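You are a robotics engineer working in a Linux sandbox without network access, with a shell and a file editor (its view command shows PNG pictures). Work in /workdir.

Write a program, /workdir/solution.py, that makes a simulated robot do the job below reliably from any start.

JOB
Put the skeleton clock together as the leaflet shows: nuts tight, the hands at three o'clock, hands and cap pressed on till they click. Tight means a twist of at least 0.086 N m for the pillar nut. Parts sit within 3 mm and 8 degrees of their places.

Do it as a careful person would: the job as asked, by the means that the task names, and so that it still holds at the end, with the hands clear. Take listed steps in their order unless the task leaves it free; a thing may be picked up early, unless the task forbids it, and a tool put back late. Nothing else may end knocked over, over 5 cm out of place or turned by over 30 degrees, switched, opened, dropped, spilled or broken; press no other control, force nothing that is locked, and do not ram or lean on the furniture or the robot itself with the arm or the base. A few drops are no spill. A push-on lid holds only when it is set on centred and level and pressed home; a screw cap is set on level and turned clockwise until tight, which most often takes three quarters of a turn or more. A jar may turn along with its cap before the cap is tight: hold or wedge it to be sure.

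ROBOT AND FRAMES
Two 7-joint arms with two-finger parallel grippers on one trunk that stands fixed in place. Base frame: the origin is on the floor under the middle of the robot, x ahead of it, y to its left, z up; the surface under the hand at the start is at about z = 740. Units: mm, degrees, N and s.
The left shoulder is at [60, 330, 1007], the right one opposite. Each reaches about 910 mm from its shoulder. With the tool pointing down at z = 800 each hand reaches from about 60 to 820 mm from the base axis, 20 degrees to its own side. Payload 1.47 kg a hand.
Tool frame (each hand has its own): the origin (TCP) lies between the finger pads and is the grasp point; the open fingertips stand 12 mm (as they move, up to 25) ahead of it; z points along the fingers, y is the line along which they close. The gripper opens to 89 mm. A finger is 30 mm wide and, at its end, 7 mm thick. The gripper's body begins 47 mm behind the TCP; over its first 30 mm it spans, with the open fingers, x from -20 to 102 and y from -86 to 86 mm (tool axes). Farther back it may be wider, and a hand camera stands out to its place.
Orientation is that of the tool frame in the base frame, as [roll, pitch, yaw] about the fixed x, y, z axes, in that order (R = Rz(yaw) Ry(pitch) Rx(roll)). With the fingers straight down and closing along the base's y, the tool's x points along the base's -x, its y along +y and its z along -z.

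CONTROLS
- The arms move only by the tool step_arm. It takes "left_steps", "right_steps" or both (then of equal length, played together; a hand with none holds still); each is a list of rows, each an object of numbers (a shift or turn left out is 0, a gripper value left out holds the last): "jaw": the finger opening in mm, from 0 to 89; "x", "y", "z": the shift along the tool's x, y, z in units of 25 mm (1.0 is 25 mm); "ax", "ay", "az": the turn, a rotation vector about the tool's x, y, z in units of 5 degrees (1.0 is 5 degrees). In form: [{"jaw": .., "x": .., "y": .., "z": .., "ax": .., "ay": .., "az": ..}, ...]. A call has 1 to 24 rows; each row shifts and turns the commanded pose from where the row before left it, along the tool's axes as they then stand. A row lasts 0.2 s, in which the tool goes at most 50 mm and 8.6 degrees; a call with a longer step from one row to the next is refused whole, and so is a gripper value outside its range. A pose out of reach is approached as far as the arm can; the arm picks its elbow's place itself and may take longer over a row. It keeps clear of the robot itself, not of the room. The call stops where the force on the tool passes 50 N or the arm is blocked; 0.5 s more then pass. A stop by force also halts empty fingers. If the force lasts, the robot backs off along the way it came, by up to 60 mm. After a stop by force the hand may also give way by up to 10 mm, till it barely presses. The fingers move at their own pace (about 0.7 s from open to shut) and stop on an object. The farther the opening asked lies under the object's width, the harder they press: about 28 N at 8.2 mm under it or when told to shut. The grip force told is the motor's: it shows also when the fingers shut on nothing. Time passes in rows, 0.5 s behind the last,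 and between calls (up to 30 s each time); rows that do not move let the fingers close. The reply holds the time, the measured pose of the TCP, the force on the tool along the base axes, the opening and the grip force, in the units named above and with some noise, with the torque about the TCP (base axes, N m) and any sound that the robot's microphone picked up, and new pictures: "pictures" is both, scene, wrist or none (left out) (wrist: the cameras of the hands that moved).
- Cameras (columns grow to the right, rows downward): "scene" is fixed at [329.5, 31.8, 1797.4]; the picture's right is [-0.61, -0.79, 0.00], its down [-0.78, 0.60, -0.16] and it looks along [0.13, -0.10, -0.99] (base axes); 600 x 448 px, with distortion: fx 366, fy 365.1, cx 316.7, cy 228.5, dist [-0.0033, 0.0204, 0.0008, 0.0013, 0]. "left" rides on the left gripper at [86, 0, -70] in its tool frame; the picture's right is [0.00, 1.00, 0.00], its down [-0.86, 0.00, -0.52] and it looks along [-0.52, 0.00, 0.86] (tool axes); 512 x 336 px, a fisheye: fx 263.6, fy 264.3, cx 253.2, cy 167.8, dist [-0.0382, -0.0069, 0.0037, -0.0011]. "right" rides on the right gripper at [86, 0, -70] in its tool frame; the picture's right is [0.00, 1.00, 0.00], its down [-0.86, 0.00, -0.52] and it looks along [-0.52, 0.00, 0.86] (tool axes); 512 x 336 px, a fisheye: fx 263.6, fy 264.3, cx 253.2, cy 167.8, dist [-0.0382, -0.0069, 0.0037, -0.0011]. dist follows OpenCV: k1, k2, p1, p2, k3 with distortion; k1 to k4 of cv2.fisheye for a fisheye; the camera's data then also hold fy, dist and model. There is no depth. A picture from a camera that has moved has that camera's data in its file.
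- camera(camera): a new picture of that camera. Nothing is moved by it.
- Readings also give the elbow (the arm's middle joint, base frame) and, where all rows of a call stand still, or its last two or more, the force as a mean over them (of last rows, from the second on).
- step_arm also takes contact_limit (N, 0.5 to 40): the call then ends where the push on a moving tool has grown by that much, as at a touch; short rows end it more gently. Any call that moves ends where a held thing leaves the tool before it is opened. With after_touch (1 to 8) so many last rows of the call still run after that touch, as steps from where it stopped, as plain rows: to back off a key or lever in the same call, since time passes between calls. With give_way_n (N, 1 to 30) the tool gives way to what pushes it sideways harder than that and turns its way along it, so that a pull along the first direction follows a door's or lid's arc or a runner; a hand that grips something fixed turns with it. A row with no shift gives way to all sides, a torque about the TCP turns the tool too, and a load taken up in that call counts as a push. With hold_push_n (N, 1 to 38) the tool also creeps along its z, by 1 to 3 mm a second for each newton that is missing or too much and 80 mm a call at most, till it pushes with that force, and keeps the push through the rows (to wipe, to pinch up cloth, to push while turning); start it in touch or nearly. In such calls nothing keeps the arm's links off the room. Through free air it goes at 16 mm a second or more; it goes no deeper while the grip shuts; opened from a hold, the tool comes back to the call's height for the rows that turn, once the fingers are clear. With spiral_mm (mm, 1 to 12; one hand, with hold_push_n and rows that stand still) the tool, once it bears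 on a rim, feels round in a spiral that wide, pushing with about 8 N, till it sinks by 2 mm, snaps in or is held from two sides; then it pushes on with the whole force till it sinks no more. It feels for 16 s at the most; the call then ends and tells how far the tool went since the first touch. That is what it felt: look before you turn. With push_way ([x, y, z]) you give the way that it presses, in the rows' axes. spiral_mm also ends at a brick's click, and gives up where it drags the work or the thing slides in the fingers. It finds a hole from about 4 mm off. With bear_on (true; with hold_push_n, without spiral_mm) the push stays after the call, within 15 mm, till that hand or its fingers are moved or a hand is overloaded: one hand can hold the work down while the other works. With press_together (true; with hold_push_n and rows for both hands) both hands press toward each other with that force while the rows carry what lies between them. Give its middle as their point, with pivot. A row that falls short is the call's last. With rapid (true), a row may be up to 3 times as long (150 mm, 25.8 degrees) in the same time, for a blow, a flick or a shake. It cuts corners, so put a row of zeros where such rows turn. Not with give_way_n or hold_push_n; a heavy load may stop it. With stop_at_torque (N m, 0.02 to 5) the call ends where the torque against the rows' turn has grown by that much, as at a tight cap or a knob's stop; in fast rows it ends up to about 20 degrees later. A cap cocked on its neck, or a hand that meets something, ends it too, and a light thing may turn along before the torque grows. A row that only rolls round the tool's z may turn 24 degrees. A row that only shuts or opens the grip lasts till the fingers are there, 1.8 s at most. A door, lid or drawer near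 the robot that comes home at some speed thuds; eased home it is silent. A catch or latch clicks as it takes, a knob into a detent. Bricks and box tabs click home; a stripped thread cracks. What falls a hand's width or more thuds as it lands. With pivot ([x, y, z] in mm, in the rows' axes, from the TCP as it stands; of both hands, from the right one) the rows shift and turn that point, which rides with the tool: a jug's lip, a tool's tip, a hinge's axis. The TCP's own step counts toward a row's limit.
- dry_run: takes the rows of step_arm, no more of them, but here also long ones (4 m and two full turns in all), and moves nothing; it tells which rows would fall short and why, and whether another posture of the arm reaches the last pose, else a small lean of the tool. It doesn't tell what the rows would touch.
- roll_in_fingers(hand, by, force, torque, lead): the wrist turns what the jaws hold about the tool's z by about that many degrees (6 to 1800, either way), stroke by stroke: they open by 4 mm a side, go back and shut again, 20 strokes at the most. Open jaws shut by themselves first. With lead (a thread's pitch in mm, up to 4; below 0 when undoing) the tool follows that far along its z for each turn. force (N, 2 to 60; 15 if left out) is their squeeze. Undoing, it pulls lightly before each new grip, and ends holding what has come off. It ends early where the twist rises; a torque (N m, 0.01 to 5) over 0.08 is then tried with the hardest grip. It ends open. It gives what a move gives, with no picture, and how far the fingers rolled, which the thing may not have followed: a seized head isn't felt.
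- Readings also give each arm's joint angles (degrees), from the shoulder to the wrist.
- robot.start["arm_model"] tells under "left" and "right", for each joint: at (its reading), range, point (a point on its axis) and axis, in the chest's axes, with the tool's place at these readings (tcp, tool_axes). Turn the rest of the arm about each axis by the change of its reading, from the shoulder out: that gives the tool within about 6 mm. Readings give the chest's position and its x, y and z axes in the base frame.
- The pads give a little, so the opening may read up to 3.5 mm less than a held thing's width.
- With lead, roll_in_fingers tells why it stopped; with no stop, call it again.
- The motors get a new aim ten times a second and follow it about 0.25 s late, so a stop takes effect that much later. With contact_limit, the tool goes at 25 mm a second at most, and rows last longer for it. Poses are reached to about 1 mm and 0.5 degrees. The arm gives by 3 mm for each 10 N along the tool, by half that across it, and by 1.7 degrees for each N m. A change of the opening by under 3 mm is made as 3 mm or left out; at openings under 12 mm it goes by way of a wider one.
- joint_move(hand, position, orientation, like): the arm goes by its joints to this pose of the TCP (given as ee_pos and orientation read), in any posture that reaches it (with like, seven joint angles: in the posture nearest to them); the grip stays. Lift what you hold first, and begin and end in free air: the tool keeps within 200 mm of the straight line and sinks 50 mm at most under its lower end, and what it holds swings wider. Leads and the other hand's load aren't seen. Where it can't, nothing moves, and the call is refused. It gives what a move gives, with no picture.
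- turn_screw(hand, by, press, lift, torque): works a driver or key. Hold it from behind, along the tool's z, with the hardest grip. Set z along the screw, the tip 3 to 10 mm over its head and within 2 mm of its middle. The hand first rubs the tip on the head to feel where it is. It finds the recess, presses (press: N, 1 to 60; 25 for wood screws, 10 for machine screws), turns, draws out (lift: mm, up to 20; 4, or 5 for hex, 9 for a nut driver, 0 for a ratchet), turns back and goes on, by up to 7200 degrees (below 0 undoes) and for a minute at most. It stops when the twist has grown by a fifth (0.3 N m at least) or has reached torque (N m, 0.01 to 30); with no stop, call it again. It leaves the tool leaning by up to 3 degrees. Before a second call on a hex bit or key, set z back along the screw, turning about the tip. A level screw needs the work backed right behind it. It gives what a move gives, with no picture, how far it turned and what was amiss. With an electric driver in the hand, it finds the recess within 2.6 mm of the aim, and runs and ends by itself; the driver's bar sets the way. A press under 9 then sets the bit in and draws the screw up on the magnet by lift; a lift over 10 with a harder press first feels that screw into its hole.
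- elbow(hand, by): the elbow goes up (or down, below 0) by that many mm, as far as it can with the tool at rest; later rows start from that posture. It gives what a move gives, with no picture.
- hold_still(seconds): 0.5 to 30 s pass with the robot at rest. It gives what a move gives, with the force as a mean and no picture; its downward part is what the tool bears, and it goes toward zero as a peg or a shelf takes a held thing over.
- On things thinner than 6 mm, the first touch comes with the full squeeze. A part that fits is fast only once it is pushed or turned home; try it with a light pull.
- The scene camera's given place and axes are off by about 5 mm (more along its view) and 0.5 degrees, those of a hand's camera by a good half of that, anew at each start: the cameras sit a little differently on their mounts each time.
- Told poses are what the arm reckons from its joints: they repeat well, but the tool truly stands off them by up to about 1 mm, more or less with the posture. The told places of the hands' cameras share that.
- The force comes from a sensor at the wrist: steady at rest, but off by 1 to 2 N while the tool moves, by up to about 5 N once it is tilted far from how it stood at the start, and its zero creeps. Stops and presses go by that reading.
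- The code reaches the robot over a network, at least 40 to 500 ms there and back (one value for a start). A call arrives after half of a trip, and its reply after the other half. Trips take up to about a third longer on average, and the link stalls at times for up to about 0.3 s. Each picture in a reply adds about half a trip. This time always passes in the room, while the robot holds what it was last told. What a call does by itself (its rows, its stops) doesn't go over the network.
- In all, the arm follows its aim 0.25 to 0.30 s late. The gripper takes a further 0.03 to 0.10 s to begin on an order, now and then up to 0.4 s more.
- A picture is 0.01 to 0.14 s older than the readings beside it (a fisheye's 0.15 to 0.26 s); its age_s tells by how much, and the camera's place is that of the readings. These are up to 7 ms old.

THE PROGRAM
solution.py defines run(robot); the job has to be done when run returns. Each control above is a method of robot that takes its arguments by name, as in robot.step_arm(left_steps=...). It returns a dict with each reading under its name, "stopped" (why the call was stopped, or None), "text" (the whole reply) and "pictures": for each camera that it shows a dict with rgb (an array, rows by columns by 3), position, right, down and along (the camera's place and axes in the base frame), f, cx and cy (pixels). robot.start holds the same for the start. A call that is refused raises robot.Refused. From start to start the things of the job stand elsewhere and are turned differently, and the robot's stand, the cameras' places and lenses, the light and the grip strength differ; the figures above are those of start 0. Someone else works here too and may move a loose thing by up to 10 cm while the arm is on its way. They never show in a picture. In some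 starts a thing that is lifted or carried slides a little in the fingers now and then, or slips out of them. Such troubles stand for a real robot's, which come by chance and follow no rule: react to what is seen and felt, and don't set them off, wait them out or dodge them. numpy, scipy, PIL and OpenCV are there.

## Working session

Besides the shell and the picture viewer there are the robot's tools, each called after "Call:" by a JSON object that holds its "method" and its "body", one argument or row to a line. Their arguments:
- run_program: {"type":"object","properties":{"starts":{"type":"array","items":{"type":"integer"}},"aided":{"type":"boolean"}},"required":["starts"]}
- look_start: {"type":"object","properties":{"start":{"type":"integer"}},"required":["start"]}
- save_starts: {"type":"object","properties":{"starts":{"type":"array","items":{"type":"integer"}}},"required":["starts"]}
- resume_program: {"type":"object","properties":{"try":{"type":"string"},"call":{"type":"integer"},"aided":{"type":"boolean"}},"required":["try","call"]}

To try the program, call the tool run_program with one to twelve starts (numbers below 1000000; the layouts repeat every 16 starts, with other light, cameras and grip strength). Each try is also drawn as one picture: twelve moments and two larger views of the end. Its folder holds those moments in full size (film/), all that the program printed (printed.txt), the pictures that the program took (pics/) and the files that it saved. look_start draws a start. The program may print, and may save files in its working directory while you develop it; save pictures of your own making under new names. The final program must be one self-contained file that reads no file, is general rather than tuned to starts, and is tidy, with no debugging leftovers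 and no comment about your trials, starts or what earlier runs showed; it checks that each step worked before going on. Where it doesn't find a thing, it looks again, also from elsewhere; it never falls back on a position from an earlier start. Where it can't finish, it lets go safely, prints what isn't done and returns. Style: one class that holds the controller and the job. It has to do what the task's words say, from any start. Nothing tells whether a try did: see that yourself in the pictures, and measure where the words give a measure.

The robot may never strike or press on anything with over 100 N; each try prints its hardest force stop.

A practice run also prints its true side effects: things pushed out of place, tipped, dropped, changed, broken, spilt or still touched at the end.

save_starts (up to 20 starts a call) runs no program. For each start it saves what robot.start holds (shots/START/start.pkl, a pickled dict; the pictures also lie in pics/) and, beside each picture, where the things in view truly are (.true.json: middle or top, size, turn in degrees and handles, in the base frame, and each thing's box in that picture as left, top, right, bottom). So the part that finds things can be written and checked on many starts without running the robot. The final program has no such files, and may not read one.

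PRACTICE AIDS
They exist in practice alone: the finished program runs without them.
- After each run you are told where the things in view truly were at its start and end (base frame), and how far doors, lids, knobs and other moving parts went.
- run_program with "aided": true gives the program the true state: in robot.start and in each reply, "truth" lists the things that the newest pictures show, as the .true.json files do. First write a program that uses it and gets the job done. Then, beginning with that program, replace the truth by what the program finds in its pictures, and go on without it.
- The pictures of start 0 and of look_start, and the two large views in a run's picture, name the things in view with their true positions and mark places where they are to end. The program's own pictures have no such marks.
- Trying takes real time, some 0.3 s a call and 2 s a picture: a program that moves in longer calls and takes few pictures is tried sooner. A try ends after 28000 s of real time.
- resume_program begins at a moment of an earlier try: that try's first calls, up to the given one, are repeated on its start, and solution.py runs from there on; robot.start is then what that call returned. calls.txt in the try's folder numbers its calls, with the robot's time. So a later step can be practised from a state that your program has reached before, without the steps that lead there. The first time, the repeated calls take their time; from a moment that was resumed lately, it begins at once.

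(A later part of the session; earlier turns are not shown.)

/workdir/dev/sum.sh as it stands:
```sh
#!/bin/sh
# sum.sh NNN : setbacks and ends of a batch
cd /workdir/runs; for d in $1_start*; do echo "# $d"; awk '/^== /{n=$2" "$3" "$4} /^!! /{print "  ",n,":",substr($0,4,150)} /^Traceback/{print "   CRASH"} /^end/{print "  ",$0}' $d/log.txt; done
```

Call:
{"method": "run_program", "body": {
  "starts": [19,20,24,27,28,29,30,31,42,32,38],
  "aided": true
}}

```text
start 19: the program ran to its end; ended at 1743 s after 700 calls; force stops 0; side effects: none; picture: runs/022_start19/film.png
truly, at the start (base frame, mm): clock back middle [618.0, 48.0, 797.0], turned -92.0 degrees; spring barrel middle [419.0, 19.0, 760.0], turned 114.0 degrees; great wheel middle [412.0, -207.0, 759.0], turned 133.0 degrees; copper wheel middle [800.0, -322.0, 759.0], turned 33.0 degrees; escape wheel middle [661.0, -130.0, 767.0], turned -122.0 degrees; blued anchor middle [642.0, -343.0, 759.0], turned 13.0 degrees; front plate middle [752.0, 281.0, 760.0], turned -91.0 degrees; small wheel middle [591.0, -219.0, 755.0], turned 77.0 degrees; hour wheel middle [770.0, -106.0, 760.0], turned 76.0 degrees; enamel dial middle [590.0, 284.0, 756.0], turned -91.0 degrees; pillar nut middle [713.0, -116.0, 753.0], turned 45.0 degrees; pillar nut middle [588.0, -147.0, 753.0], turned -103.0 degrees; pillar nut middle [678.0, -231.0, 753.0], turned 39.0 degrees; hour hand middle [553.0, -92.0, 752.0], turned -117.0 degrees; minute hand middle [789.0, -5.0, 744.0], turned -110.0 degrees; centre cap middle [493.0, -211.0, 747.0], turned 121.0 degrees
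truly, at the end (base frame, mm): clock back middle [618.0, 48.0, 797.0], turned -92.0 degrees; spring barrel middle [582.0, 49.0, 779.0], turned 99.0 degrees; great wheel middle [618.0, 48.0, 778.0], turned 157.0 degrees; copper wheel middle [629.0, 17.0, 778.0], turned 136.0 degrees; escape wheel middle [655.0, 29.0, 778.0], turned -124.0 degrees; blued anchor middle [657.0, 55.0, 778.0], turned -93.0 degrees; front plate middle [636.0, 47.0, 808.0], turned -92.0 degrees; small wheel middle [607.0, 72.0, 811.0], turned 173.0 degrees; hour wheel middle [618.0, 48.0, 816.0], turned 85.0 degrees; enamel dial middle [617.0, 48.0, 824.0], turned -92.0 degrees; pillar nut middle [592.0, 105.0, 809.0], turned 168.0 degrees; hour hand middle [617.0, 27.0, 834.0], turned -93.0 degrees; minute hand middle [652.0, 46.0, 843.0], turned -93.0 degrees; centre cap middle [618.0, 48.0, 854.0], turned 135.0 degrees; dial rest middle [658.0, 283.0, 746.0], turned -91.0 degrees
The clock is put together.
[c700 t1743 cpu101] setbacks 4

start 20: the program ran to its end; ended at 1829 s after 685 calls; force stops 0; side effects: none; picture: runs/022_start20/film.png
truly, at the start (base frame, mm): clock back middle [570.0, 50.0, 797.0], turned -90.0 degrees; spring barrel middle [742.0, 64.0, 764.0], turned -16.0 degrees; great wheel middle [411.0, -249.0, 759.0], turned 167.0 degrees; copper wheel middle [784.0, -229.0, 759.0], turned -99.0 degrees; escape wheel middle [403.0, 117.0, 759.0], turned 145.0 degrees; blued anchor middle [366.0, -118.0, 759.0], turned 11.0 degrees; front plate middle [677.0, 257.0, 760.0], turned -90.0 degrees; small wheel middle [619.0, -220.0, 755.0], turned -170.0 degrees; hour wheel middle [582.0, -291.0, 752.0], turned -57.0 degrees; enamel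 dial middle [516.0, 256.0, 756.0], turned -90.0 degrees; pillar nut middle [541.0, -122.0, 753.0], turned 176.0 degrees; pillar nut middle [548.0, -155.0, 753.0], turned 90.0 degrees; pillar nut middle [560.0, -225.0, 753.0], turned -2.0 degrees; hour hand middle [352.0, -19.0, 744.0], turned -175.0 degrees; minute hand middle [734.0, 71.0, 744.0], turned 4.0 degrees; centre cap middle [397.0, -179.0, 747.0], turned 139.0 degrees
truly, at the end (base frame, mm): clock back middle [570.0, 50.0, 797.0], turned -90.0 degrees; spring barrel middle [534.0, 50.0, 779.0], turned -10.0 degrees; great wheel middle [571.0, 51.0, 778.0], turned -154.0 degrees; copper wheel middle [582.0, 20.0, 778.0], turned 4.0 degrees; escape wheel middle [607.0, 34.0, 778.0], turned 113.0 degrees; blued anchor middle [609.0, 59.0, 778.0], turned -91.0 degrees; front plate middle [588.0, 50.0, 808.0], turned -90.0 degrees; small wheel middle [559.0, 75.0, 811.0], turned -76.0 degrees; hour wheel middle [570.0, 50.0, 816.0], turned -27.0 degrees; enamel dial middle [570.0, 50.0, 824.0], turned -90.0 degrees; pillar nut middle [542.0, -6.0, 809.0], turned 26.0 degrees; hour hand middle [570.0, 30.0, 834.0], turned -91.0 degrees; minute hand middle [604.0, 51.0, 843.0], turned -89.0 degrees; centre cap middle [570.0, 50.0, 854.0], turned 140.0 degrees; dial rest middle [584.0, 257.0, 746.0], turned -90.0 degrees; peg block middle [618.0, -155.0, 750.0], turned -90.0 degrees
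The clock is put together.
[c685 t1829 cpu122] setbacks 0

start 24: the program ran to its end; ended at 1746 s after 697 calls; force stops 0; side effects: none; picture: runs/022_start24/film.png
truly, at the start (base frame, mm): clock back middle [564.0, -51.0, 797.0], turned -91.0 degrees; spring barrel middle [662.0, -391.0, 760.0], turned 70.0 degrees; great wheel middle [418.0, -133.0, 759.0], turned -131.0 degrees; copper wheel middle [689.0, -71.0, 756.0], turned 137.0 degrees; escape wheel middle [699.0, 67.0, 759.0], turned 125.0 degrees; blued anchor middle [408.0, -229.0, 759.0], turned 114.0 degrees; front plate middle [693.0, 182.0, 760.0], turned -89.0 degrees; small wheel middle [347.0, -182.0, 747.0], turned 36.0 degrees; hour wheel middle [816.0, -350.0, 752.0], turned 120.0 degrees; enamel dial middle [532.0, 180.0, 756.0], turned -89.0 degrees; pillar nut middle [626.0, -195.0, 753.0], turned 40.0 degrees; pillar nut middle [551.0, -238.0, 753.0], turned 5.0 degrees; pillar nut middle [589.0, -365.0, 746.0], turned -156.0 degrees; hour hand middle [503.0, -221.0, 752.0], turned -90.0 degrees; minute hand middle [715.0, -89.0, 744.0], turned 6.0 degrees; centre cap middle [423.0, -278.0, 747.0], turned 38.0 degrees
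truly, at the end (base frame, mm): clock back middle [563.0, -52.0, 797.0], turned -90.0 degrees; spring barrel middle [528.0, -52.0, 779.0], turned 100.0 degrees; great wheel middle [564.0, -52.0, 778.0], turned -109.0 degrees; copper wheel middle [575.0, -83.0, 778.0], turned 88.0 degrees; escape wheel middle [600.0, -69.0, 778.0], turned 160.0 degrees; blued anchor middle [602.0, -44.0, 778.0], turned -89.0 degrees; front plate middle [581.0, -53.0, 808.0], turned -90.0 degrees; small wheel middle [552.0, -29.0, 811.0], turned 115.0 degrees; hour wheel middle [564.0, -52.0, 816.0], turned 157.0 degrees; enamel dial middle [563.0, -52.0, 824.0], turned -90.0 degrees; pillar nut middle [535.0, 4.0, 809.0], turned 120.0 degrees; pillar nut middle [629.0, -52.0, 809.0], turned -18.0 degrees; pillar nut middle [536.0, -108.0, 809.0], turned -108.0 degrees; hour hand middle [563.0, -73.0, 834.0], turned -90.0 degrees; minute hand middle [597.0, -52.0, 843.0], turned -89.0 degrees; centre cap middle [563.0, -52.0, 854.0], turned 67.0 degrees
The clock is put together.
[c697 t1746 cpu105] setbacks 1

start 27: the program ran to its end; ended at 959 s after 415 calls; force stops 0; side effects: none; picture: runs/022_start27/film.png
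truly, at the start (base frame, mm): clock back middle [590.0, 100.0, 797.0], turned -90.0 degrees; spring barrel middle [661.0, -253.0, 760.0], turned 11.0 degrees; great wheel middle [397.0, -26.0, 759.0], turned 138.0 degrees; copper wheel middle [716.0, -75.0, 767.0], turned 164.0 degrees; escape wheel middle [788.0, -149.0, 759.0], turned 1.0 degrees; blued anchor middle [752.0, 7.0, 759.0], turned 139.0 degrees; front plate middle [727.0, 307.0, 760.0], turned -91.0 degrees; small wheel middle [814.0, -215.0, 747.0], turned 47.0 degrees; hour wheel middle [649.0, -109.0, 760.0], turned -22.0 degrees; enamel dial middle [565.0, 311.0, 756.0], turned -91.0 degrees; pillar nut middle [548.0, -50.0, 753.0], turned 90.0 degrees; pillar nut middle [548.0, -105.0, 753.0], turned 90.0 degrees; pillar nut middle [460.0, -219.0, 746.0], turned -61.0 degrees; hour hand middle [495.0, -46.0, 752.0], turned -56.0 degrees; minute hand middle [742.0, 86.0, 744.0], turned 50.0 degrees; centre cap middle [388.0, -110.0, 747.0], turned 146.0 degrees
truly, at the end (base frame, mm): clock back middle [590.0, 100.0, 797.0], turned -90.0 degrees; spring barrel middle [554.0, 100.0, 779.0], turned 25.0 degrees; great wheel middle [590.0, 100.0, 778.0], turned 159.0 degrees; copper wheel middle [602.0, 69.0, 778.0], turned -104.0 degrees; escape wheel middle [627.0, 83.0, 778.0], turned 15.0 degrees; blued anchor middle [549.0, 58.0, 768.0], turned -100.0 degrees; front plate middle [727.0, 307.0, 760.0], turned -91.0 degrees; small wheel middle [814.0, -215.0, 747.0], turned 47.0 degrees; hour wheel middle [649.0, -109.0, 760.0], turned -22.0 degrees; enamel dial middle [565.0, 311.0, 756.0], turned -91.0 degrees; pillar nut middle [548.0, -50.0, 753.0], turned 90.0 degrees; pillar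 nut middle [548.0, -105.0, 753.0], turned 90.0 degrees; pillar nut middle [460.0, -219.0, 746.0], turned -61.0 degrees; hour hand middle [495.0, -46.0, 752.0], turned -56.0 degrees; minute hand middle [742.0, 86.0, 744.0], turned 50.0 degrees; centre cap middle [388.0, -110.0, 747.0], turned 146.0 degrees
aborted at blued anchor
[c415 t958 cpu166] setbacks 10

start 28: the program ran to its end; ended at 1816 s after 625 calls; force stops 0; side effects: none; picture: runs/022_start28/film.png
truly, at the start (base frame, mm): clock back middle [585.0, 39.0, 797.0], turned -90.0 degrees; spring barrel middle [529.0, -206.0, 767.0], turned 14.0 degrees; great wheel middle [866.0, -209.0, 759.0], turned -34.0 degrees; copper wheel middle [716.0, -263.0, 756.0], turned -178.0 degrees; escape wheel middle [548.0, -328.0, 759.0], turned 102.0 degrees; blued anchor middle [629.0, -364.0, 759.0], turned -92.0 degrees; front plate middle [632.0, 307.0, 760.0], turned -88.0 degrees; small wheel middle [393.0, -145.0, 747.0], turned -147.0 degrees; hour wheel middle [690.0, -314.0, 752.0], turned 161.0 degrees; enamel dial middle [471.0, 302.0, 756.0], turned -88.0 degrees; pillar nut middle [632.0, -102.0, 753.0], turned 106.0 degrees; pillar nut middle [582.0, -124.0, 753.0], turned -12.0 degrees; pillar nut middle [598.0, -225.0, 753.0], turned -41.0 degrees; hour hand middle [476.0, -94.0, 752.0], turned 140.0 degrees; minute hand middle [741.0, 6.0, 744.0], turned 149.0 degrees; centre cap middle [406.0, -202.0, 747.0], turned -178.0 degrees
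truly, at the end (base frame, mm): clock back middle [585.0, 39.0, 797.0], turned -89.0 degrees; spring barrel middle [549.0, 39.0, 779.0], turned 38.0 degrees; great wheel middle [584.0, 39.0, 778.0], turned 18.0 degrees; copper wheel middle [597.0, 9.0, 778.0], turned 12.0 degrees; escape wheel middle [622.0, 23.0, 778.0], turned 124.0 degrees; blued anchor middle [624.0, 49.0, 778.0], turned -89.0 degrees; front plate middle [603.0, 39.0, 808.0], turned -89.0 degrees; small wheel middle [573.0, 63.0, 811.0], turned -73.0 degrees; hour wheel middle [584.0, 39.0, 816.0], turned -170.0 degrees; enamel dial middle [585.0, 39.0, 824.0], turned -90.0 degrees; pillar nut middle [557.0, -17.0, 809.0], turned -7.0 degrees; hour hand middle [585.0, 18.0, 834.0], turned -89.0 degrees; minute hand middle [618.0, 39.0, 843.0], turned -90.0 degrees; centre cap middle [585.0, 39.0, 854.0], turned -162.0 degrees; dial rest middle [538.0, 304.0, 746.0], turned -88.0 degrees; peg block middle [617.0, -156.0, 750.0], turned -90.0 degrees
The clock is put together.
[c625 t1815 cpu93] setbacks 0

start 29: the program ran to its end; ended at 1961 s after 708 calls; force stops 0; side effects: none; picture: runs/022_start29/film.png
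truly, at the start (base frame, mm): clock back middle [596.0, 10.0, 797.0], turned -87.0 degrees; spring barrel middle [309.0, -222.0, 760.0], turned 9.0 degrees; great wheel middle [785.0, -260.0, 759.0], turned 104.0 degrees; copper wheel middle [783.0, -338.0, 759.0], turned -58.0 degrees; escape wheel middle [730.0, -117.0, 759.0], turned -100.0 degrees; blued anchor middle [342.0, -112.0, 759.0], turned 85.0 degrees; front plate middle [680.0, 259.0, 760.0], turned -78.0 degrees; small wheel middle [418.0, -230.0, 747.0], turned -177.0 degrees; hour wheel middle [373.0, -30.0, 752.0], turned -34.0 degrees; enamel dial middle [522.0, 226.0, 756.0], turned -78.0 degrees; pillar nut middle [589.0, -183.0, 753.0], turned -117.0 degrees; pillar nut middle [548.0, -205.0, 753.0], turned 90.0 degrees; pillar nut middle [599.0, -374.0, 746.0], turned 119.0 degrees; hour hand middle [508.0, -200.0, 752.0], turned -104.0 degrees; minute hand middle [741.0, -42.0, 744.0], turned -3.0 degrees; centre cap middle [634.0, -305.0, 747.0], turned -158.0 degrees
truly, at the end (base frame, mm): clock back middle [594.0, 9.0, 797.0], turned -86.0 degrees; spring barrel middle [558.0, 7.0, 779.0], turned 38.0 degrees; great wheel middle [594.0, 9.0, 778.0], turned 168.0 degrees; copper wheel middle [608.0, -21.0, 778.0], turned -84.0 degrees; escape wheel middle [632.0, -5.0, 778.0], turned -96.0 degrees; front plate middle [611.0, 10.0, 808.0], turned -86.0 degrees; small wheel middle [580.0, 33.0, 811.0], turned -85.0 degrees; hour wheel middle [593.0, 9.0, 816.0], turned -34.0 degrees; enamel dial middle [593.0, 9.0, 824.0], turned -87.0 degrees; pillar nut middle [569.0, -49.0, 809.0], turned -94.0 degrees; pillar nut middle [659.0, 13.0, 809.0], turned 66.0 degrees; pillar nut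 middle [562.0, 63.0, 809.0], turned -159.0 degrees; hour hand middle [595.0, -12.0, 834.0], turned -87.0 degrees; minute hand middle [627.0, 12.0, 843.0], turned -84.0 degrees; centre cap middle [594.0, 9.0, 854.0], turned 146.0 degrees; dial rest middle [588.0, 240.0, 746.0], turned -78.0 degrees
The clock is put together.
[c708 t1961 cpu202] setbacks 4

start 30: the program ran to its end; ended at 1708 s after 686 calls; force stops 0; side effects: none; picture: runs/022_start30/film.png
truly, at the start (base frame, mm): clock back middle [598.0, 58.0, 797.0], turned -93.0 degrees; spring barrel middle [636.0, -319.0, 760.0], turned -82.0 degrees; great wheel middle [815.0, -209.0, 759.0], turned -30.0 degrees; copper wheel middle [753.0, -35.0, 759.0], turned 73.0 degrees; escape wheel middle [392.0, 73.0, 759.0], turned 90.0 degrees; blued anchor middle [566.0, -310.0, 759.0], turned -81.0 degrees; front plate middle [708.0, 274.0, 760.0], turned -89.0 degrees; small wheel middle [606.0, -167.0, 755.0], turned 71.0 degrees; hour wheel middle [695.0, -200.0, 760.0], turned 77.0 degrees; enamel dial middle [547.0, 273.0, 756.0], turned -89.0 degrees; pillar nut middle [548.0, -100.0, 753.0], turned 90.0 degrees; pillar nut middle [548.0, -155.0, 753.0], turned 90.0 degrees; pillar nut middle [436.0, -296.0, 746.0], turned -41.0 degrees; hour hand middle [423.0, -84.0, 744.0], turned 148.0 degrees; minute hand middle [757.0, 93.0, 744.0], turned -15.0 degrees; centre cap middle [348.0, -93.0, 747.0], turned -163.0 degrees
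truly, at the end (base frame, mm): clock back middle [597.0, 58.0, 797.0], turned -93.0 degrees; spring barrel middle [561.0, 60.0, 779.0], turned -61.0 degrees; great wheel middle [597.0, 58.0, 778.0], turned 28.0 degrees; copper wheel middle [607.0, 27.0, 778.0], turned 161.0 degrees; escape wheel middle [633.0, 40.0, 778.0], turned 46.0 degrees; front plate middle [615.0, 57.0, 808.0], turned -93.0 degrees; small wheel middle [587.0, 83.0, 811.0], turned 130.0 degrees; hour wheel middle [597.0, 58.0, 816.0], turned 87.0 degrees; enamel dial middle [597.0, 59.0, 824.0], turned -93.0 degrees; pillar nut middle [572.0, 115.0, 809.0], turned 51.0 degrees; pillar nut middle [566.0, 3.0, 809.0], turned 20.0 degrees; hour hand middle [596.0, 37.0, 834.0], turned -93.0 degrees; minute hand middle [631.0, 57.0, 843.0], turned -91.0 degrees; centre cap middle [597.0, 58.0, 854.0], turned -135.0 degrees; dial rest middle [615.0, 273.0, 746.0], turned -89.0 degrees; peg block middle [618.0, -155.0, 750.0], turned -90.0 degrees
The clock is put together.
[c686 t1708 cpu98] setbacks 2

start 31: the program ran to its end; ended at 1137 s after 550 calls; force stops 0; side effects: none; picture: runs/022_start31/film.png
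truly, at the start (base frame, mm): clock back middle [602.0, 103.0, 797.0], turned -90.0 degrees; spring barrel middle [617.0, -44.0, 767.0], turned -91.0 degrees; great wheel middle [720.0, -262.0, 759.0], turned 124.0 degrees; copper wheel middle [327.0, 6.0, 759.0], turned -162.0 degrees; escape wheel middle [763.0, -115.0, 755.0], turned -71.0 degrees; blued anchor middle [749.0, 68.0, 759.0], turned -47.0 degrees; front plate middle [771.0, 424.0, 753.0], turned -92.0 degrees; small wheel middle [447.0, 200.0, 747.0], turned 130.0 degrees; hour wheel middle [408.0, 125.0, 752.0], turned -170.0 degrees; enamel dial middle [558.0, 376.0, 756.0], turned -102.0 degrees; pillar nut middle [548.0, -50.0, 753.0], turned 90.0 degrees; pillar nut middle [610.0, -118.0, 753.0], turned -45.0 degrees; pillar nut middle [531.0, -222.0, 746.0], turned -67.0 degrees; hour hand middle [530.0, -99.0, 752.0], turned -87.0 degrees; minute hand middle [777.0, -44.0, 744.0], turned 171.0 degrees; centre cap middle [415.0, -117.0, 747.0], turned -67.0 degrees
truly, at the end (base frame, mm): clock back middle [602.0, 103.0, 797.0], turned -90.0 degrees; spring barrel middle [566.0, 104.0, 779.0], turned -92.0 degrees; great wheel middle [602.0, 103.0, 778.0], turned 166.0 degrees; copper wheel middle [614.0, 72.0, 778.0], turned 1.0 degrees; escape wheel middle [364.0, -5.0, 759.0], turned -63.0 degrees; blued anchor middle [749.0, 68.0, 759.0], turned -47.0 degrees; front plate middle [771.0, 424.0, 753.0], turned -92.0 degrees; small wheel middle [447.0, 200.0, 747.0], turned 130.0 degrees; hour wheel middle [408.0, 125.0, 752.0], turned -170.0 degrees; enamel dial middle [558.0, 376.0, 756.0], turned -102.0 degrees; pillar nut middle [548.0, -50.0, 753.0], turned 90.0 degrees; pillar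 nut middle [610.0, -118.0, 753.0], turned -45.0 degrees; pillar nut middle [531.0, -222.0, 746.0], turned -67.0 degrees; hour hand middle [530.0, -99.0, 752.0], turned -87.0 degrees; minute hand middle [777.0, -44.0, 744.0], turned 171.0 degrees; centre cap middle [415.0, -117.0, 747.0], turned -67.0 degrees
aborted at escape wheel
[c550 t1136 cpu202] setbacks 10

start 42: the program ran to its end; ended at 1763 s after 716 calls; force stops 0; side effects: none; picture: runs/022_start42/film.png
truly, at the start (base frame, mm): clock back middle [622.0, 158.0, 797.0], turned -87.0 degrees; spring barrel middle [713.0, -224.0, 760.0], turned 87.0 degrees; great wheel middle [767.0, 156.0, 759.0], turned 80.0 degrees; copper wheel middle [543.0, -29.0, 767.0], turned -106.0 degrees; escape wheel middle [750.0, -159.0, 759.0], turned 95.0 degrees; blued anchor middle [812.0, -196.0, 759.0], turned -78.0 degrees; front plate middle [720.0, 419.0, 760.0], turned -80.0 degrees; small wheel middle [539.0, -89.0, 755.0], turned -63.0 degrees; hour wheel middle [693.0, -64.0, 760.0], turned 97.0 degrees; enamel dial middle [561.0, 392.0, 756.0], turned -80.0 degrees; pillar nut middle [610.0, 38.0, 750.0], turned 1.0 degrees; pillar nut middle [606.0, -25.0, 753.0], turned -7.0 degrees; pillar nut middle [490.0, -116.0, 746.0], turned 168.0 degrees; hour hand middle [471.0, 43.0, 744.0], turned -15.0 degrees; minute hand middle [787.0, 133.0, 744.0], turned -3.0 degrees; centre cap middle [565.0, -151.0, 747.0], turned -5.0 degrees
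truly, at the end (base frame, mm): clock back middle [622.0, 159.0, 797.0], turned -87.0 degrees; spring barrel middle [586.0, 157.0, 779.0], turned 138.0 degrees; great wheel middle [622.0, 159.0, 778.0], turned 83.0 degrees; copper wheel middle [635.0, 129.0, 778.0], turned -133.0 degrees; escape wheel middle [659.0, 143.0, 778.0], turned 171.0 degrees; blued anchor middle [660.0, 169.0, 778.0], turned -87.0 degrees; front plate middle [640.0, 160.0, 808.0], turned -87.0 degrees; small wheel middle [609.0, 182.0, 811.0], turned -75.0 degrees; hour wheel middle [622.0, 159.0, 816.0], turned 51.0 degrees; enamel dial middle [621.0, 159.0, 824.0], turned -87.0 degrees; pillar nut middle [591.0, 213.0, 809.0], turned 53.0 degrees; pillar nut middle [596.0, 101.0, 809.0], turned -90.0 degrees; hour hand middle [622.0, 138.0, 834.0], turned -88.0 degrees; minute hand middle [655.0, 161.0, 843.0], turned -86.0 degrees; centre cap middle [622.0, 159.0, 854.0], turned -16.0 degrees; dial rest middle [628.0, 403.0, 746.0], turned -81.0 degrees
The clock is put together.
[c716 t1763 cpu109] setbacks 0

start 32: the program ran to its end; ended at 1719 s after 701 calls; force stops 0; side effects: none; picture: runs/022_start32/film.png
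truly, at the start (base frame, mm): clock back middle [582.0, 1.0, 797.0], turned -89.0 degrees; spring barrel middle [504.0, -353.0, 760.0], turned 40.0 degrees; great wheel middle [731.0, 69.0, 759.0], turned -179.0 degrees; copper wheel middle [704.0, -343.0, 759.0], turned 164.0 degrees; escape wheel middle [366.0, -130.0, 759.0], turned 153.0 degrees; blued anchor middle [850.0, -263.0, 759.0], turned -68.0 degrees; front plate middle [595.0, 206.0, 760.0], turned -104.0 degrees; small wheel middle [385.0, 11.0, 747.0], turned -152.0 degrees; hour wheel middle [720.0, -55.0, 756.0], turned -81.0 degrees; enamel dial middle [438.0, 245.0, 756.0], turned -104.0 degrees; pillar nut middle [613.0, -166.0, 753.0], turned -169.0 degrees; pillar nut middle [647.0, -207.0, 753.0], turned -146.0 degrees; pillar nut middle [575.0, -328.0, 746.0], turned -90.0 degrees; hour hand middle [514.0, -172.0, 752.0], turned -90.0 degrees; minute hand middle [704.0, -14.0, 744.0], turned -3.0 degrees; centre cap middle [522.0, -240.0, 755.0], turned 174.0 degrees
truly, at the end (base frame, mm): clock back middle [582.0, 1.0, 797.0], turned -90.0 degrees; spring barrel middle [546.0, 1.0, 779.0], turned 72.0 degrees; great wheel middle [582.0, 1.0, 778.0], turned 165.0 degrees; copper wheel middle [594.0, -30.0, 778.0], turned 119.0 degrees; escape wheel middle [619.0, -15.0, 778.0], turned 131.0 degrees; front plate middle [600.0, 1.0, 808.0], turned -90.0 degrees; small wheel middle [570.0, 25.0, 811.0], turned -88.0 degrees; hour wheel middle [582.0, 1.0, 816.0], turned -49.0 degrees; enamel dial middle [582.0, 1.0, 824.0], turned -90.0 degrees; pillar nut middle [553.0, 57.0, 809.0], turned -90.0 degrees; pillar nut middle [554.0, -55.0, 809.0], turned -109.0 degrees; hour hand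 middle [582.0, -19.0, 834.0], turned -90.0 degrees; minute hand middle [616.0, 2.0, 843.0], turned -89.0 degrees; centre cap middle [582.0, 1.0, 854.0], turned -171.0 degrees; dial rest middle [504.0, 228.0, 746.0], turned -104.0 degrees; peg block middle [618.0, -205.0, 750.0], turned -90.0 degrees
The clock is put together.
[c701 t1719 cpu121] setbacks 1

start 38: the program ran to its end; ended at 2176 s after 876 calls; force stops 0; side effects: none; picture: runs/022_start38/film.png
truly, at the start (base frame, mm): clock back middle [667.0, 146.0, 797.0], turned 91.0 degrees; spring barrel middle [768.0, -263.0, 760.0], turned 136.0 degrees; great wheel middle [834.0, 210.0, 759.0], turned -134.0 degrees; copper wheel middle [517.0, -143.0, 759.0], turned -17.0 degrees; escape wheel middle [693.0, -130.0, 767.0], turned -84.0 degrees; blued anchor middle [564.0, -120.0, 747.0], turned -170.0 degrees; front plate middle [772.0, 446.0, 755.0], turned -16.0 degrees; small wheel middle [866.0, 74.0, 747.0], turned 99.0 degrees; hour wheel middle [471.0, 50.0, 752.0], turned -57.0 degrees; enamel dial middle [586.0, 390.0, 756.0], turned -99.0 degrees; pillar nut middle [704.0, 21.0, 753.0], turned -1.0 degrees; pillar nut middle [674.0, -76.0, 753.0], turned -33.0 degrees; pillar nut middle [676.0, -198.0, 746.0], turned -26.0 degrees; hour hand middle [575.0, -47.0, 746.0], turned -86.0 degrees; minute hand middle [804.0, 104.0, 744.0], turned -3.0 degrees; centre cap middle [446.0, -58.0, 747.0], turned -49.0 degrees
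truly, at the end (base frame, mm): clock back middle [666.0, 146.0, 797.0], turned 92.0 degrees; spring barrel middle [702.0, 147.0, 779.0], turned -122.0 degrees; great wheel middle [666.0, 147.0, 778.0], turned -115.0 degrees; copper wheel middle [653.0, 176.0, 778.0], turned -29.0 degrees; escape wheel middle [629.0, 162.0, 778.0], turned -8.0 degrees; blued anchor middle [628.0, 137.0, 778.0], turned 92.0 degrees; front plate middle [649.0, 146.0, 808.0], turned 92.0 degrees; small wheel middle [680.0, 122.0, 811.0], turned 44.0 degrees; hour wheel middle [666.0, 146.0, 816.0], turned -85.0 degrees; enamel dial middle [666.0, 146.0, 824.0], turned 91.0 degrees; pillar nut middle [600.0, 144.0, 809.0], turned -16.0 degrees; pillar nut middle [692.0, 203.0, 809.0], turned 91.0 degrees; hour hand middle [450.0, 145.0, 742.0], turned -45.0 degrees; minute hand middle [804.0, 104.0, 744.0], turned -3.0 degrees; centre cap middle [446.0, -58.0, 747.0], turned -49.0 degrees; dial rest middle [652.0, 379.0, 746.0], turned -99.0 degrees
aborted at hour hand
[c876 t2176 cpu178] setbacks 10
```

```bash
cd /workdir; dev/sum.sh 022
```

```text
# 022_start19
   spring barrel [c70 : Setback: the spring barrel slipped out of the fingers
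   front plate [c259 : Setback: the front plate slipped out of the fingers
   minute hand [c578 : Setback: the fingers did not get hold of the minute hand
   minute hand [c591 : Setback: the fingers did not get hold of the minute hand
   centre cap [c660 : The clock is put together.
   end [c700 t1743 cpu101]
# 022_start20
   centre cap [c641 : The clock is put together.
   end [c685 t1829 cpu122]
# 022_start24
   enamel dial [c470 : Setback: the enamel dial did not find its pin
   centre cap [c655 : The clock is put together.
   end [c697 t1746 cpu105]
# 022_start27
   blued anchor [c225 : Setback: the blued anchor slipped out of the fingers
   blued anchor [c242 : Setback: there is no way to grip the blued anchor
   blued anchor [c313 : Setback: there is no way to grip the blued anchor
   blued anchor [c334 : Setback: there is no way to grip the blued anchor
   blued anchor [c352 : Setback: there is no way to grip the blued anchor
   blued anchor [c364 : Setback: there is no way to grip the blued anchor
   blued anchor [c374 : Setback: there is no way to grip the blued anchor
   blued anchor [c385 : Setback: there is no way to grip the blued anchor
   blued anchor [c393 : Setback: there is no way to grip the blued anchor
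   blued anchor [c403 : Setback: there is no way to grip the blued anchor
   end [c415 t958 cpu166]
# 022_start28
   centre cap [c585 : The clock is put together.
   end [c625 t1815 cpu93]
# 022_start29
   spring barrel [c70 : Setback: the spring barrel does not go down
   spring barrel [c109 : Setback: the spring barrel has shifted in the fingers
   spring barrel [c131 : Setback: the spring barrel slipped out of the fingers
   hour wheel [c513 : Setback: the fingers did not get hold of the hour wheel
   centre cap [c670 : The clock is put together.
   end [c708 t1961 cpu202]
# 022_start30
   great wheel [c100 : Setback: the great wheel slipped out of the fingers
   great wheel [c134 : Setback: the great wheel has shifted in the fingers
   centre cap [c645 : The clock is put together.
   end [c686 t1708 cpu98]
# 022_start31
   copper wheel [c149 : Setback: the copper wheel slipped out of the fingers
   escape wheel [c297 : Setback: there is no way to grip the escape wheel
   escape wheel [c451 : Setback: there is no way to grip the escape wheel
   escape wheel [c462 : Setback: there is no way to grip the escape wheel
   escape wheel [c473 : Setback: there is no way to grip the escape wheel
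   escape wheel [c485 : Setback: there is no way to grip the escape wheel
   escape wheel [c499 : Setback: there is no way to grip the escape wheel
   escape wheel [c512 : Setback: there is no way to grip the escape wheel
   escape wheel [c524 : Setback: there is no way to grip the escape wheel
   escape wheel [c536 : Setback: there is no way to grip the escape wheel
   end [c550 t1136 cpu202]
# 022_start32
   blued anchor [c230 : Setback: the blued anchor has shifted in the fingers
   centre cap [c659 : The clock is put together.
   end [c701 t1719 cpu121]
# 022_start38
   pillar nut [c488 : Setback: the pillar nut slipped out of the fingers
   hour hand [c665 : Setback: the hour hand slipped out of the fingers
   hour hand [c722 : Setback: the fingers did not get hold of the hour hand
   hour hand [c735 : Setback: the fingers did not get hold of the hour hand
   hour hand [c766 : Setback: the fingers did not get hold of the hour hand
   hour hand [c797 : Setback: the fingers did not get hold of the hour hand
   hour hand [c808 : Setback: the fingers did not get hold of the hour hand
   hour hand [c821 : Setback: the fingers did not get hold of the hour hand
   hour hand [c834 : Setback: the fingers did not get hold of the hour hand
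   hour hand [c863 : Setback: the fingers did not get hold of the hour hand
   end [c876 t2176 cpu178]
# 022_start42
   centre cap [c670 : The clock is put together.
   end [c716 t1763 cpu109]
```

```bash
cd /workdir; grep -n "== blued anchor" runs/022_start27/log.txt | head -1; awk '/^== blued anchor/{f=1} f' runs/022_start27/log.txt | cut -c1-230 | grep -v "^     [a-z]" | head -50; echo; echo =====31; awk '/^== escape wheel/{f=1} f' runs/022_start31/log.txt | cut -c1-230 | grep -v "^     [a-z]"| head -50
```

```text
92:== blued anchor [c206 t442 cpu54]
== blued anchor [c206 t442 cpu54]
  examine blued anchor [754.6   3.4 740.2] y139.5 t0.0 s0.63 (err [ 1. -1.  1.] y139.0 t0)
   -> right blued anchor [754.5   4.3 739.6] y139.4 t0.0 s0.59 (err [0. 0. 0.] y139.0 t0) [c213 t457 cpu56] J[9, 64, 35, 50, -32, 61, -70] side -46 ez 1097
  grasp blued anchor right w 12.0 jaw 28.0 tilt 12 roll -7 cost 3.2
    grasp c215 [0.5 0.3 0. ] [0.  0.  0.2] s0.71 L253
   held 11.9 [ 0.4 -0.7 -0.6] [ 0.2 -0.4  0.4]
  place [393.3  19.6 740. ] y179.8 t0.2 tool tilt 12 roll 16
== blued anchor [c225 t487 cpu58]
  examine blued anchor [394.6  19.6 740. ] y-180.0 t0.0 s0.59 (err [2. 0. 1.] y179.0 t0)
   -> right blued anchor [393.7  19.2 739.6] y179.3 t0.0 s0.61 (err [ 1. -0.  0.] y179.0 t0) [c231 t498 cpu60] J[24, 14, 24, 124, -12, 44, 90] side -28 ez 1281
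  grasp blued anchor left w 12 jaw 28 tilt 0 roll -48 cost 0.0
    joints park [c232 t505 cpu60] J[10, -47, -7, 149, -5, 78, 6] side -36 ez 1244
    grasp c235 [ 0.4 -1.1  0. ] [0.  0.  1.4] s0.64 L267
   held 11.9 [ 0.   0.6 -0.3] [ 0.5 -0.1  0.6]
    heard thud
    stop [c241 t523 cpu60] stopped in row 10 (left hand): the held thing left the tool; the commanded pose is now the measured one [ 0.2 -0.6  0.7]
!! Setback: the blued anchor slipped out of the fingers
  recover [c241 t523 cpu60] [572.2  90.6 950.6] y-21.7 t180.0 0.0 J[21, 19, 5, 95, -2, 66, 4] side 6 ez 1267 ["left joints allow a turn about the tool's z of: [190.0, -180.0]", 'heard: thud', 'stopped in row 10 (left hand): the he
== blued anchor [c242 t524 cpu60]
  examine blued anchor [572.8  90.3 776.9] y-111.6 t0.0 s0.61 (err [22. 29. 28.] y-100.0 t90)
   -> left None [c248 t537 cpu67] J[5, 25, 22, 102, -7, 55, -76] side 35 ez 1253
  examine blued anchor [500.7 -21.5 773.3] y-152.1 t137.5 s0.36 (err [-57. -86. -11.] y-100.0 t90)
   -> left None [c254 t554 cpu76] J[43, 25, -3, 106, -2, 49, 82] side -5 ez 1250
    joints park [c271 t589 cpu76] J[-12, -48, 9, 149, 7, 78, -7] side -43 ez 1243
stock [c296 t626 cpu95] 
  examine blued anchor [826.4 306.4 757.4] y-177.5 t109.7 s0.36 (err [258. 245. -15.] y-100.0 t90)
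    joints park [c297 t649 cpu95] J[13, -48, -10, 150, -7, 78, 8] side -51 ez 1242
   -> left None [c304 t664 cpu102] J[30, 49, -34, 87, 39, 29, 59] side -85 ez 1167
  examine blued anchor [918.3 289.2 760.7] y89.5 t114.5 s0.30 (err [369. 250. -12.] y-100.0 t90)
   -> left blued anchor [914.4 296.1 768.4] y96.4 t123.7 s0.26 (err [360. 254. -11.] y-100.0 t90) [c311 t683 cpu103] J[2, 44, 1, 97, -13, -10, -67] side 8 ez 1182
!! Setback: there is no way to grip the blued anchor
  recover [c311 t683 cpu108] [809.8 273.3 859.3] y-5.6 t131.2 88.9 J[2, 44, 1, 97, -13, -10, -67] side 8 ez 1182 ["left joints allow a turn about the tool's z of: [160.0, -320.0]"]
    joints relax [c312 t691 cpu108] J[-3, 33, 7, 96, -14, 2, -68] side 18 ez 1223
== blued anchor [c313 t694 cpu108]
  examine blued anchor [914.4 296.1 768.4] y96.4 t123.7 s0.26 (err [360. 254. -11.] y-100.0 t90)
   -> left None [c320 t708 cpu112] J[25, 51, -35, 80, 48, 24, 50] side -84 ez 1159
  examine blued anchor [793.6 404.4 755.9] y90.0 t90.6 s0.37 (err [241. 366. -13.] y-100.0 t90)
   -> left None [c326 t723 cpu120] J[-3, 59, -12, 51, 15, 65, -87] side -17 ez 1112
  examine blued anchor [897.3 292.7 765.8] y89.8 t124.0 s0.37 (err [348. 253. -10.] y-100.0 t90)
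   -> left blued anchor [883.2 297.8 770.6] y90.3 t121.0 s0.27 (err [337. 256.  -9.] y-100.0 t90) [c332 t743 cpu120] J[30, 50, -40, 84, 57, 25, 44] side -99 ez 1162
!! Setback: there is no way to grip the blued anchor
  recover [c332 t743 cpu138] [814.8 348.9 880.7] y3.8 t143.4 88.9 J[30, 50, -40, 84, 57, 25, 44] side -99 ez 1162 ["left joints allow a turn about the tool's z of: [290.0, -130.0]"]
    joints park [c333 t765 cpu138] J[144, 54, -154, 149, 21, 82, -23] side -142 ez 1219
== blued anchor [c334 t770 cpu138]
  examine blued anchor [883.2 297.8 770.6] y90.3 t121.0 s0.27 (err [337. 256.  -9.] y-100.0 t90)
    joints park [c335 t771 cpu138] J[0, -47, 0, 149, 0, 77, 0] side -1 ez 1246
    joints relax [c341 t782 cpu138] J[-2, 32, 6, 99, 4, 0, -86] side 8 ez 1228
    joints relax [c345 t792 cpu138] J[1, 36, 0, 91, -1, 8, 1] side 0 ez 1214
   -> left blued anchor [863.  315.  746.1] y-90.7 t57.2 s0.43 (err [317. 242. -10.] y-100.0 t90) [c350 t802 cpu140] J[6, 46, -8, 99, -5, -13, 88] side -13 ez 1174
!! Setback: there is no way to grip the blued anchor

=====31
== escape wheel [c209 t418 cpu60]
  examine escape wheel [ 742.9 -116.   756.9] y1.9 t89.0 s0.39 (err [-1. -0.  2.] y-71.0 t86)
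   -> right escape wheel [ 743.1 -116.4  754.4] y2.3 t87.5 s0.39 (err [-0. -1.  0.] y-71.0 t86) [c216 t430 cpu62] J[18, 57, 1, 54, -4, 62, 83] side -2 ez 1123
  grasp escape wheel right w 12.0 jaw 20.0 tilt 31 roll -5 cost 17.9
    grasp c218 [-0.2  0.4 -0. ] [-0.   0.   0.3] s0.42 L304
   held 12.0 [-0.1  0.5 -0.2] [-0.1 -0.7 -0.3]
  place [359.3 -15.  743.5] y59.9 t35.8 tool tilt 60 roll 25
== escape wheel [c228 t455 cpu63]
  examine escape wheel [358.3 -14.9 740. ] y30.2 t0.0 s0.39 (err [-13.  -6.   7.] y38.0 t69)
    joints relax [c229 t457 cpu63] J[-29, -15, 47, 167, -58, -53, 30] side 55 ez 1299
   -> right None [c237 t473 cpu69] J[44, 4, 4, 135, -5, 41, 85] side -2 ez 1295
    joints park [c262 t514 cpu69] J[49, -59, -33, 148, -28, 87, 32] side -191 ez 1195
stock [c279 t536 cpu84] 
  examine escape wheel [360.4 -23.8 747. ] y50.2 t67.8 s0.37 (err [ 1. -1.  1.] y38.0 t69)
   -> left escape wheel [358.7 -22.4 745.6] y46.9 t69.9 s0.44 (err [ 0.  0. -1.] y38.0 t69) [c285 t563 cpu86] J[18, 11, 31, 129, -14, 42, 91] side 30 ez 1286
  grasp escape wheel left w 12.0 jaw 28.0 tilt 22 roll 79 cost 6.4
    grasp c287 [-1.1 -0.1  0. ] [ 0.  -0.  -1.6] s0.67 L346
   held 12.0 [-0.5 -0.8 -0.5] [-0.1  0.1  0.6]
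  place [365.   -4.9 740. ] y-59.5 t0.1 tool tilt 48 roll -21
== escape wheel [c297 t587 cpu87]
  examine escape wheel [364.7  -5.3 740. ] y-59.6 t0.0 s0.44 (err [ 1. -0.  1.] y-63.0 t0)
    joints relax [c298 t589 cpu87] J[26, -28, 26, 158, 97, 16, -96] side -41 ez 1288
   -> left None [c305 t604 cpu91] J[48, 8, 1, 131, -5, 41, 85] side 2 ez 1290
  examine escape wheel [504.4 -36.3 770.1] y-179.7 t108.2 s0.31 (err [122. -31.   5.] y-63.0 t0)
   -> left None [c311 t618 cpu96] J[17, 27, 26, 105, -11, 50, -74] side 46 ez 1245
  examine escape wheel [432.8  98.2 770.2] y131.5 t120.6 s0.40 (err [ 58. 116.   1.] y-63.0 t0)
   -> left None [c317 t633 cpu100] J[10, 3, 22, 137, -6, 40, 86] side 6 ez 1297
    joints park [c334 t659 cpu100] J[-8, -47, 6, 149, 4, 78, -5] side -29 ez 1246
stock [c359 t693 cpu117] 
  examine escape wheel [ 511.4 -158.7  751.7] y179.9 t82.7 s0.33 (err [ 128. -154.   -5.] y-63.0 t0)
   -> right None [c365 t720 cpu123] J[34, 10, -14, 128, 8, 41, -87] side 14 ez 1286
    joints park [c390 t760 cpu124] J[37, -54, -27, 149, -22, 82, 24] side -145 ez 1218
stock [c407 t784 cpu138] 
  examine escape wheel [614.1 104.9 772.3] y-0.0 t0.0 s0.28 (err [250. 110.  33.] y-63.0 t0)
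    joints relax [c420 t839 cpu159] J[-30, 41, 80, 102, -53, 75, -85] side 153 ez 1222
   -> left None [c427 t853 cpu161] J[42, 32, -24, 93, 11, 57, 74] side -43 ez 1232
  examine escape wheel [744.6 -15.4 745.1] y-11.6 t53.6 s0.32 (err [396. -14.  -2.] y-63.0 t0)
   -> left None [c434 t868 cpu166] J[16, 56, 16, 64, -13, 44, -76] side 28 ez 1131
  examine escape wheel [ 826.6 -156.1  754.4] y180.0 t89.3 s0.36 (err [ 443. -151.   -4.] y-63.0 t0)
    joints park [c436 t879 cpu166] J[-4, -47, 3, 149, 2, 78, -2] side -15 ez 1246
   -> right None [c443 t894 cpu170] J[-4, 63, 34, 53, -31, 59, -70] side -47 ez 1100
  examine escape wheel [896.  -95.1 768.8] y-90.1 t128.5 s0.29 (err [ 532. -105.   -2.] y-63.0 t0)
   -> right escape wheel [ 879.1 -114.2  747.2] y91.9 t56.1 s0.49 (err [515. -93.  -1.] y-63.0 t0) [c451 t910 cpu171] J[16, 47, -5, 79, 4, 18, 77] side 10 ez 1169
!! Setback: there is no way to grip the escape wheel
  recover [c451 t910 cpu173] [ 824.7 -167.3  881.7] y9.8 t143.2 88.8 J[16, 47, -5, 79, 4, 18, 77] side 10 ez 1169 ["right joints allow a turn about the tool's z of: [120.0, -290.0]"]
== escape wheel [c451 t910 cpu173]
  examine escape wheel [ 879.1 -114.2  747.2] y91.9 t56.1 s0.49 (err [515. -93.  -1.] y-63.0 t0)
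    joints relax [c454 t918 cpu173] J[22, 37, -8, 91, 6, 4, 78] side 17 ez 1209
   -> right escape wheel [ 878.6 -114.2  747.1] y92.3 t53.4 s0.41 (err [514. -94.  -0.] y-63.0 t0) [c460 t930 cpu173] J[9, 51, 3, 87, -38, -8, -46] side -27 ez 1151
!! Setback: there is no way to grip the escape wheel
```

```bash
cd /workdir; awk '/^== hour hand/{f=1} f' runs/022_start38/log.txt | cut -c1-200 | grep -v "^     [a-z]"| grep -v "joints" | head -80
```

```text
== hour hand [c665 t1748 cpu142]
stock [c707 t1805 cpu152] 
  examine hour hand [570.2 -26.2 750. ] y-0.9 t91.3 s0.43 (err [-0. 41.  0.] y-86.0 t90)
   -> right hour hand [579.4 -26.2 745.7] y-174.0 t88.1 s0.33 (err [ 2. -0.  2.] y-86.0 t90) [c713 t1825 cpu153] J[3, 39, 34, 94, -21, 54, -68] side -72 ez 1209
  grasp hour hand right w 13.4 jaw 21.4 tilt 40 roll -33 cost 16.9
    grasp c715 [-0.2 -0.1 -0. ] [ 0.  -0.   0.4] s0.42 L283
   held 13.2 [-0.3 -0.4 -0.4] [-0.5 -0.3  1.1]
    stop [c719 t1839 cpu154] stopped in row 4 (right hand): the held thing left the tool; the commanded pose is now the measured one [-0.7  0.2  0.9]
!! Setback: the hour hand slipped out of the fingers
== hour hand [c722 t1844 cpu154]
  examine hour hand [579.3 -26.4 746.5] y-173.5 t88.0 s0.33 (err [10.  5.  7.] y-76.0 t170)
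   -> right hour hand [562.  -32.1 739.8] y-76.0 t0.0 s0.50 (err [-0. -0.  2.] y-76.0 t170) [c728 t1858 cpu156] J[-11, 45, 51, 95, -36, 58, -59] side -115 ez 1191
  grasp hour hand left w 13.4 jaw 29.4 tilt 0 roll -130 cost 0.0
    grasp c732 [-0.4  0.4  0. ] [ 0.  -0.   0.7] s0.48 L260
!! Setback: the fingers did not get hold of the hour hand
== hour hand [c735 t1878 cpu156]
  examine hour hand [561.6 -31.7 739.8] y-75.3 t0.0 s0.50 (err [-0.  0.  2.] y-75.0 t169)
   -> left hour hand [561.4 -31.2 739.8] y-75.6 t0.1 s0.46 (err [-0.  1.  2.] y-75.0 t169) [c741 t1888 cpu158] J[58, 42, -27, 87, 18, 56, 71] side -58 ez 1195
  grasp hour hand left w 13.4 jaw 21.4 tilt 0 roll 65 cost 0.0
    grasp c743 [ 0.3 -0.3 -0.1] [ 0.   0.  -0.9] s0.46 L258
!! Setback: the fingers did not get hold of the hour hand
== hour hand [c748 t1904 cpu158]
  examine hour hand [561.7 -31.6 739.7] y-76.5 t0.1 s0.46 (err [-0.  0.  2.] y-76.0 t169)
   -> right hour hand [561.9 -31.7 739.5] y-76.2 t0.1 s0.55 (err [-0.  0.  2.] y-76.0 t169) [c754 t1916 cpu160] J[-13, 44, 52, 98, -37, 57, -58] side -119 ez 1196
  grasp hour hand right w 13.4 jaw 21.4 tilt 0 roll 58 cost 3.1
    grasp c756 [-0.6  0.1 -0. ] [0. 0. 1.] s0.58 L228
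   held 13.2 [-0.2  0.1 -0.5] [-0.3 -0.4  1.2]
  place [478.9  90.4 740.1] y-105.0 t0.2 tool tilt 0 roll 15
== hour hand [c766 t1940 cpu162]
  examine hour hand [479.4  90.5 740. ] y-104.8 t0.0 s0.55 (err [0. 1. 2.] y-105.0 t169)
   -> right hour hand [479.4  90.5 739.9] y-104.5 t0.1 s0.52 (err [0. 0. 2.] y-105.0 t169) [c772 t1951 cpu164] J[25, 34, 24, 98, -21, 52, 94] side -52 ez 1224
  grasp hour hand left w 13.4 jaw 29.4 tilt 0 roll -135 cost 0.0
    grasp c776 [-1.  -0.3 -0. ] [ 0.  -0.  -0.3] s0.49 L265
!! Setback: the fingers did not get hold of the hour hand
== hour hand [c779 t1970 cpu164]
  examine hour hand [478.4  90.2 739.9] y-104.9 t0.1 s0.52 (err [-1.  0.  2.] y-105.0 t169)
   -> left hour hand [478.   90.6 739.8] y-104.8 t0.1 s0.53 (err [-1.  1.  2.] y-105.0 t169) [c785 t1980 cpu166] J[58, 16, -27, 124, 6, 41, 76] side -33 ez 1276
  grasp hour hand left w 13.4 jaw 29.4 tilt 0 roll -45 cost 2.7
    grasp c787 [-0.8  0.2 -0. ] [0.  0.  1.4] s0.50 L263
   held 13.2 [-0.4 -0.5 -0.7] [0.4 0.9 0.9]
  place [388.2  88.3 740. ] y-59.9 t0.2 tool tilt 0 roll 6
== hour hand [c797 t2007 cpu168]
  examine hour hand [388.   88.2 740. ] y-59.7 t0.0 s0.53 (err [-5. -2.  2.] y-48.0 t169)
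   -> left hour hand [389.   87.6 739.9] y-47.2 t0.0 s0.51 (err [0. 0. 2.] y-48.0 t169) [c803 t2018 cpu169] J[39, 3, -4, 140, 6, 36, -86] side -2 ez 1297
  grasp hour hand left w 13.4 jaw 29.4 tilt 0 roll -71 cost 0.0
    grasp c805 [-0.   0.1 -0. ] [0.  0.  0.6] s0.45 L263
!! Setback: the fingers did not get hold of the hour hand
== hour hand [c808 t2029 cpu170]
  examine hour hand [389.   87.7 739.9] y-46.7 t0.0 s0.51 (err [0. 1. 2.] y-47.0 t169)
   -> left hour hand [388.9  87.4 739.8] y-47.3 t0.0 s0.52 (err [-0.  0.  2.] y-47.0 t169) [c814 t2039 cpu171] J[46, 4, -8, 139, -4, 36, 84] side -1 ez 1296
  grasp hour hand left w 13.4 jaw 29.4 tilt 0 roll -101 cost 0.0
    grasp c816 [-0.1 -0.1 -0. ] [0.  0.  1.1] s0.47 L259
!! Setback: the fingers did not get hold of the hour hand
== hour hand [c821 t2058 cpu171]
  examine hour hand [388.8  87.3 739.8] y-46.2 t0.0 s0.52 (err [0. 0. 2.] y-47.0 t169)
   -> right hour hand [389.3  87.  739.6] y-46.8 t0.1 s0.57 (err [ 0. -0.  2.] y-47.0 t169) [c827 t2070 cpu173] J[-7, 44, 66, 111, -46, 56, -51] side -158 ez 1202
  grasp hour hand left w 13.4 jaw 29.4 tilt 0 roll -130 cost 0.0
    grasp c831 [-0.1  0.4 -0. ] [0.  0.  0.8] s0.52 L217
!! Setback: the fingers did not get hold of the hour hand
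== hour hand [c834 t2092 cpu173]
  examine hour hand [389.2  87.3 739.6] y-45.9 t0.1 s0.57 (err [1. 1. 2.] y-47.0 t169)
   -> left hour hand [388.8  87.5 739.9] y-47.2 t0.0 s0.53 (err [-0.  0.  2.] y-47.0 t169) [c840 t2103 cpu174] J[45, 4, -7, 139, -4, 37, 84] side -2 ez 1296
  grasp hour hand left w 13.4 jaw 29.4 tilt 0 roll 109 cost 0.0
    grasp c842 [ 0.3 -0.2 -0. ] [ 0.   0.  -0.8] s0.49 L219
!! Setback: the fingers did not get hold of the hour hand
== hour hand [c845 t2113 cpu174]
  examine hour hand [389.1  87.3 739.9] y-48.0 t0.0 s0.53 (err [-0. -0.  2.] y-47.0 t169)
   -> left hour hand [388.7  87.2 739.8] y-47.4 t0.0 s0.50 (err [-0.  0.  2.] y-47.0 t169) [c851 t2123 cpu176] J[39, 3, -3, 140, 5, 36, -85] side -2 ez 1296
  grasp hour hand left w 13.4 jaw 29.4 tilt 0 roll 4 cost 2.5
    grasp c853 [-0.3 -0.4 -0. ] [-0.   0.   0.8] s0.58 L264
   held 13.7 [-0.2  0.2 -0.1] [0.7 0.8 0.1]
  place [433.9 160.  740. ] y-44.8 t0.1 tool tilt 0 roll -6
== hour hand [c863 t2147 cpu177]
  examine hour hand [434.4 160.1 740. ] y-45.0 t0.0 s0.50 (err [-1.  0.  2.] y-45.0 t169)
   -> left hour hand [434.6 159.9 739.9] y-44.5 t0.0 s0.48 (err [-1.  0.  2.] y-45.0 t169) [c869 t2158 cpu178] J[37, 4, -11, 139, -4, 36, 84] side -3 ez 1296
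  grasp hour hand left w 13.4 jaw 29.4 tilt 0 roll -80 cost 0.0
    grasp c871 [ 0.   0.3 -0. ] [ 0.  -0.   0.4] s0.42 L263
!! Setback: the fingers did not get hold of the hour hand
end [c876 t2176 cpu178]
```

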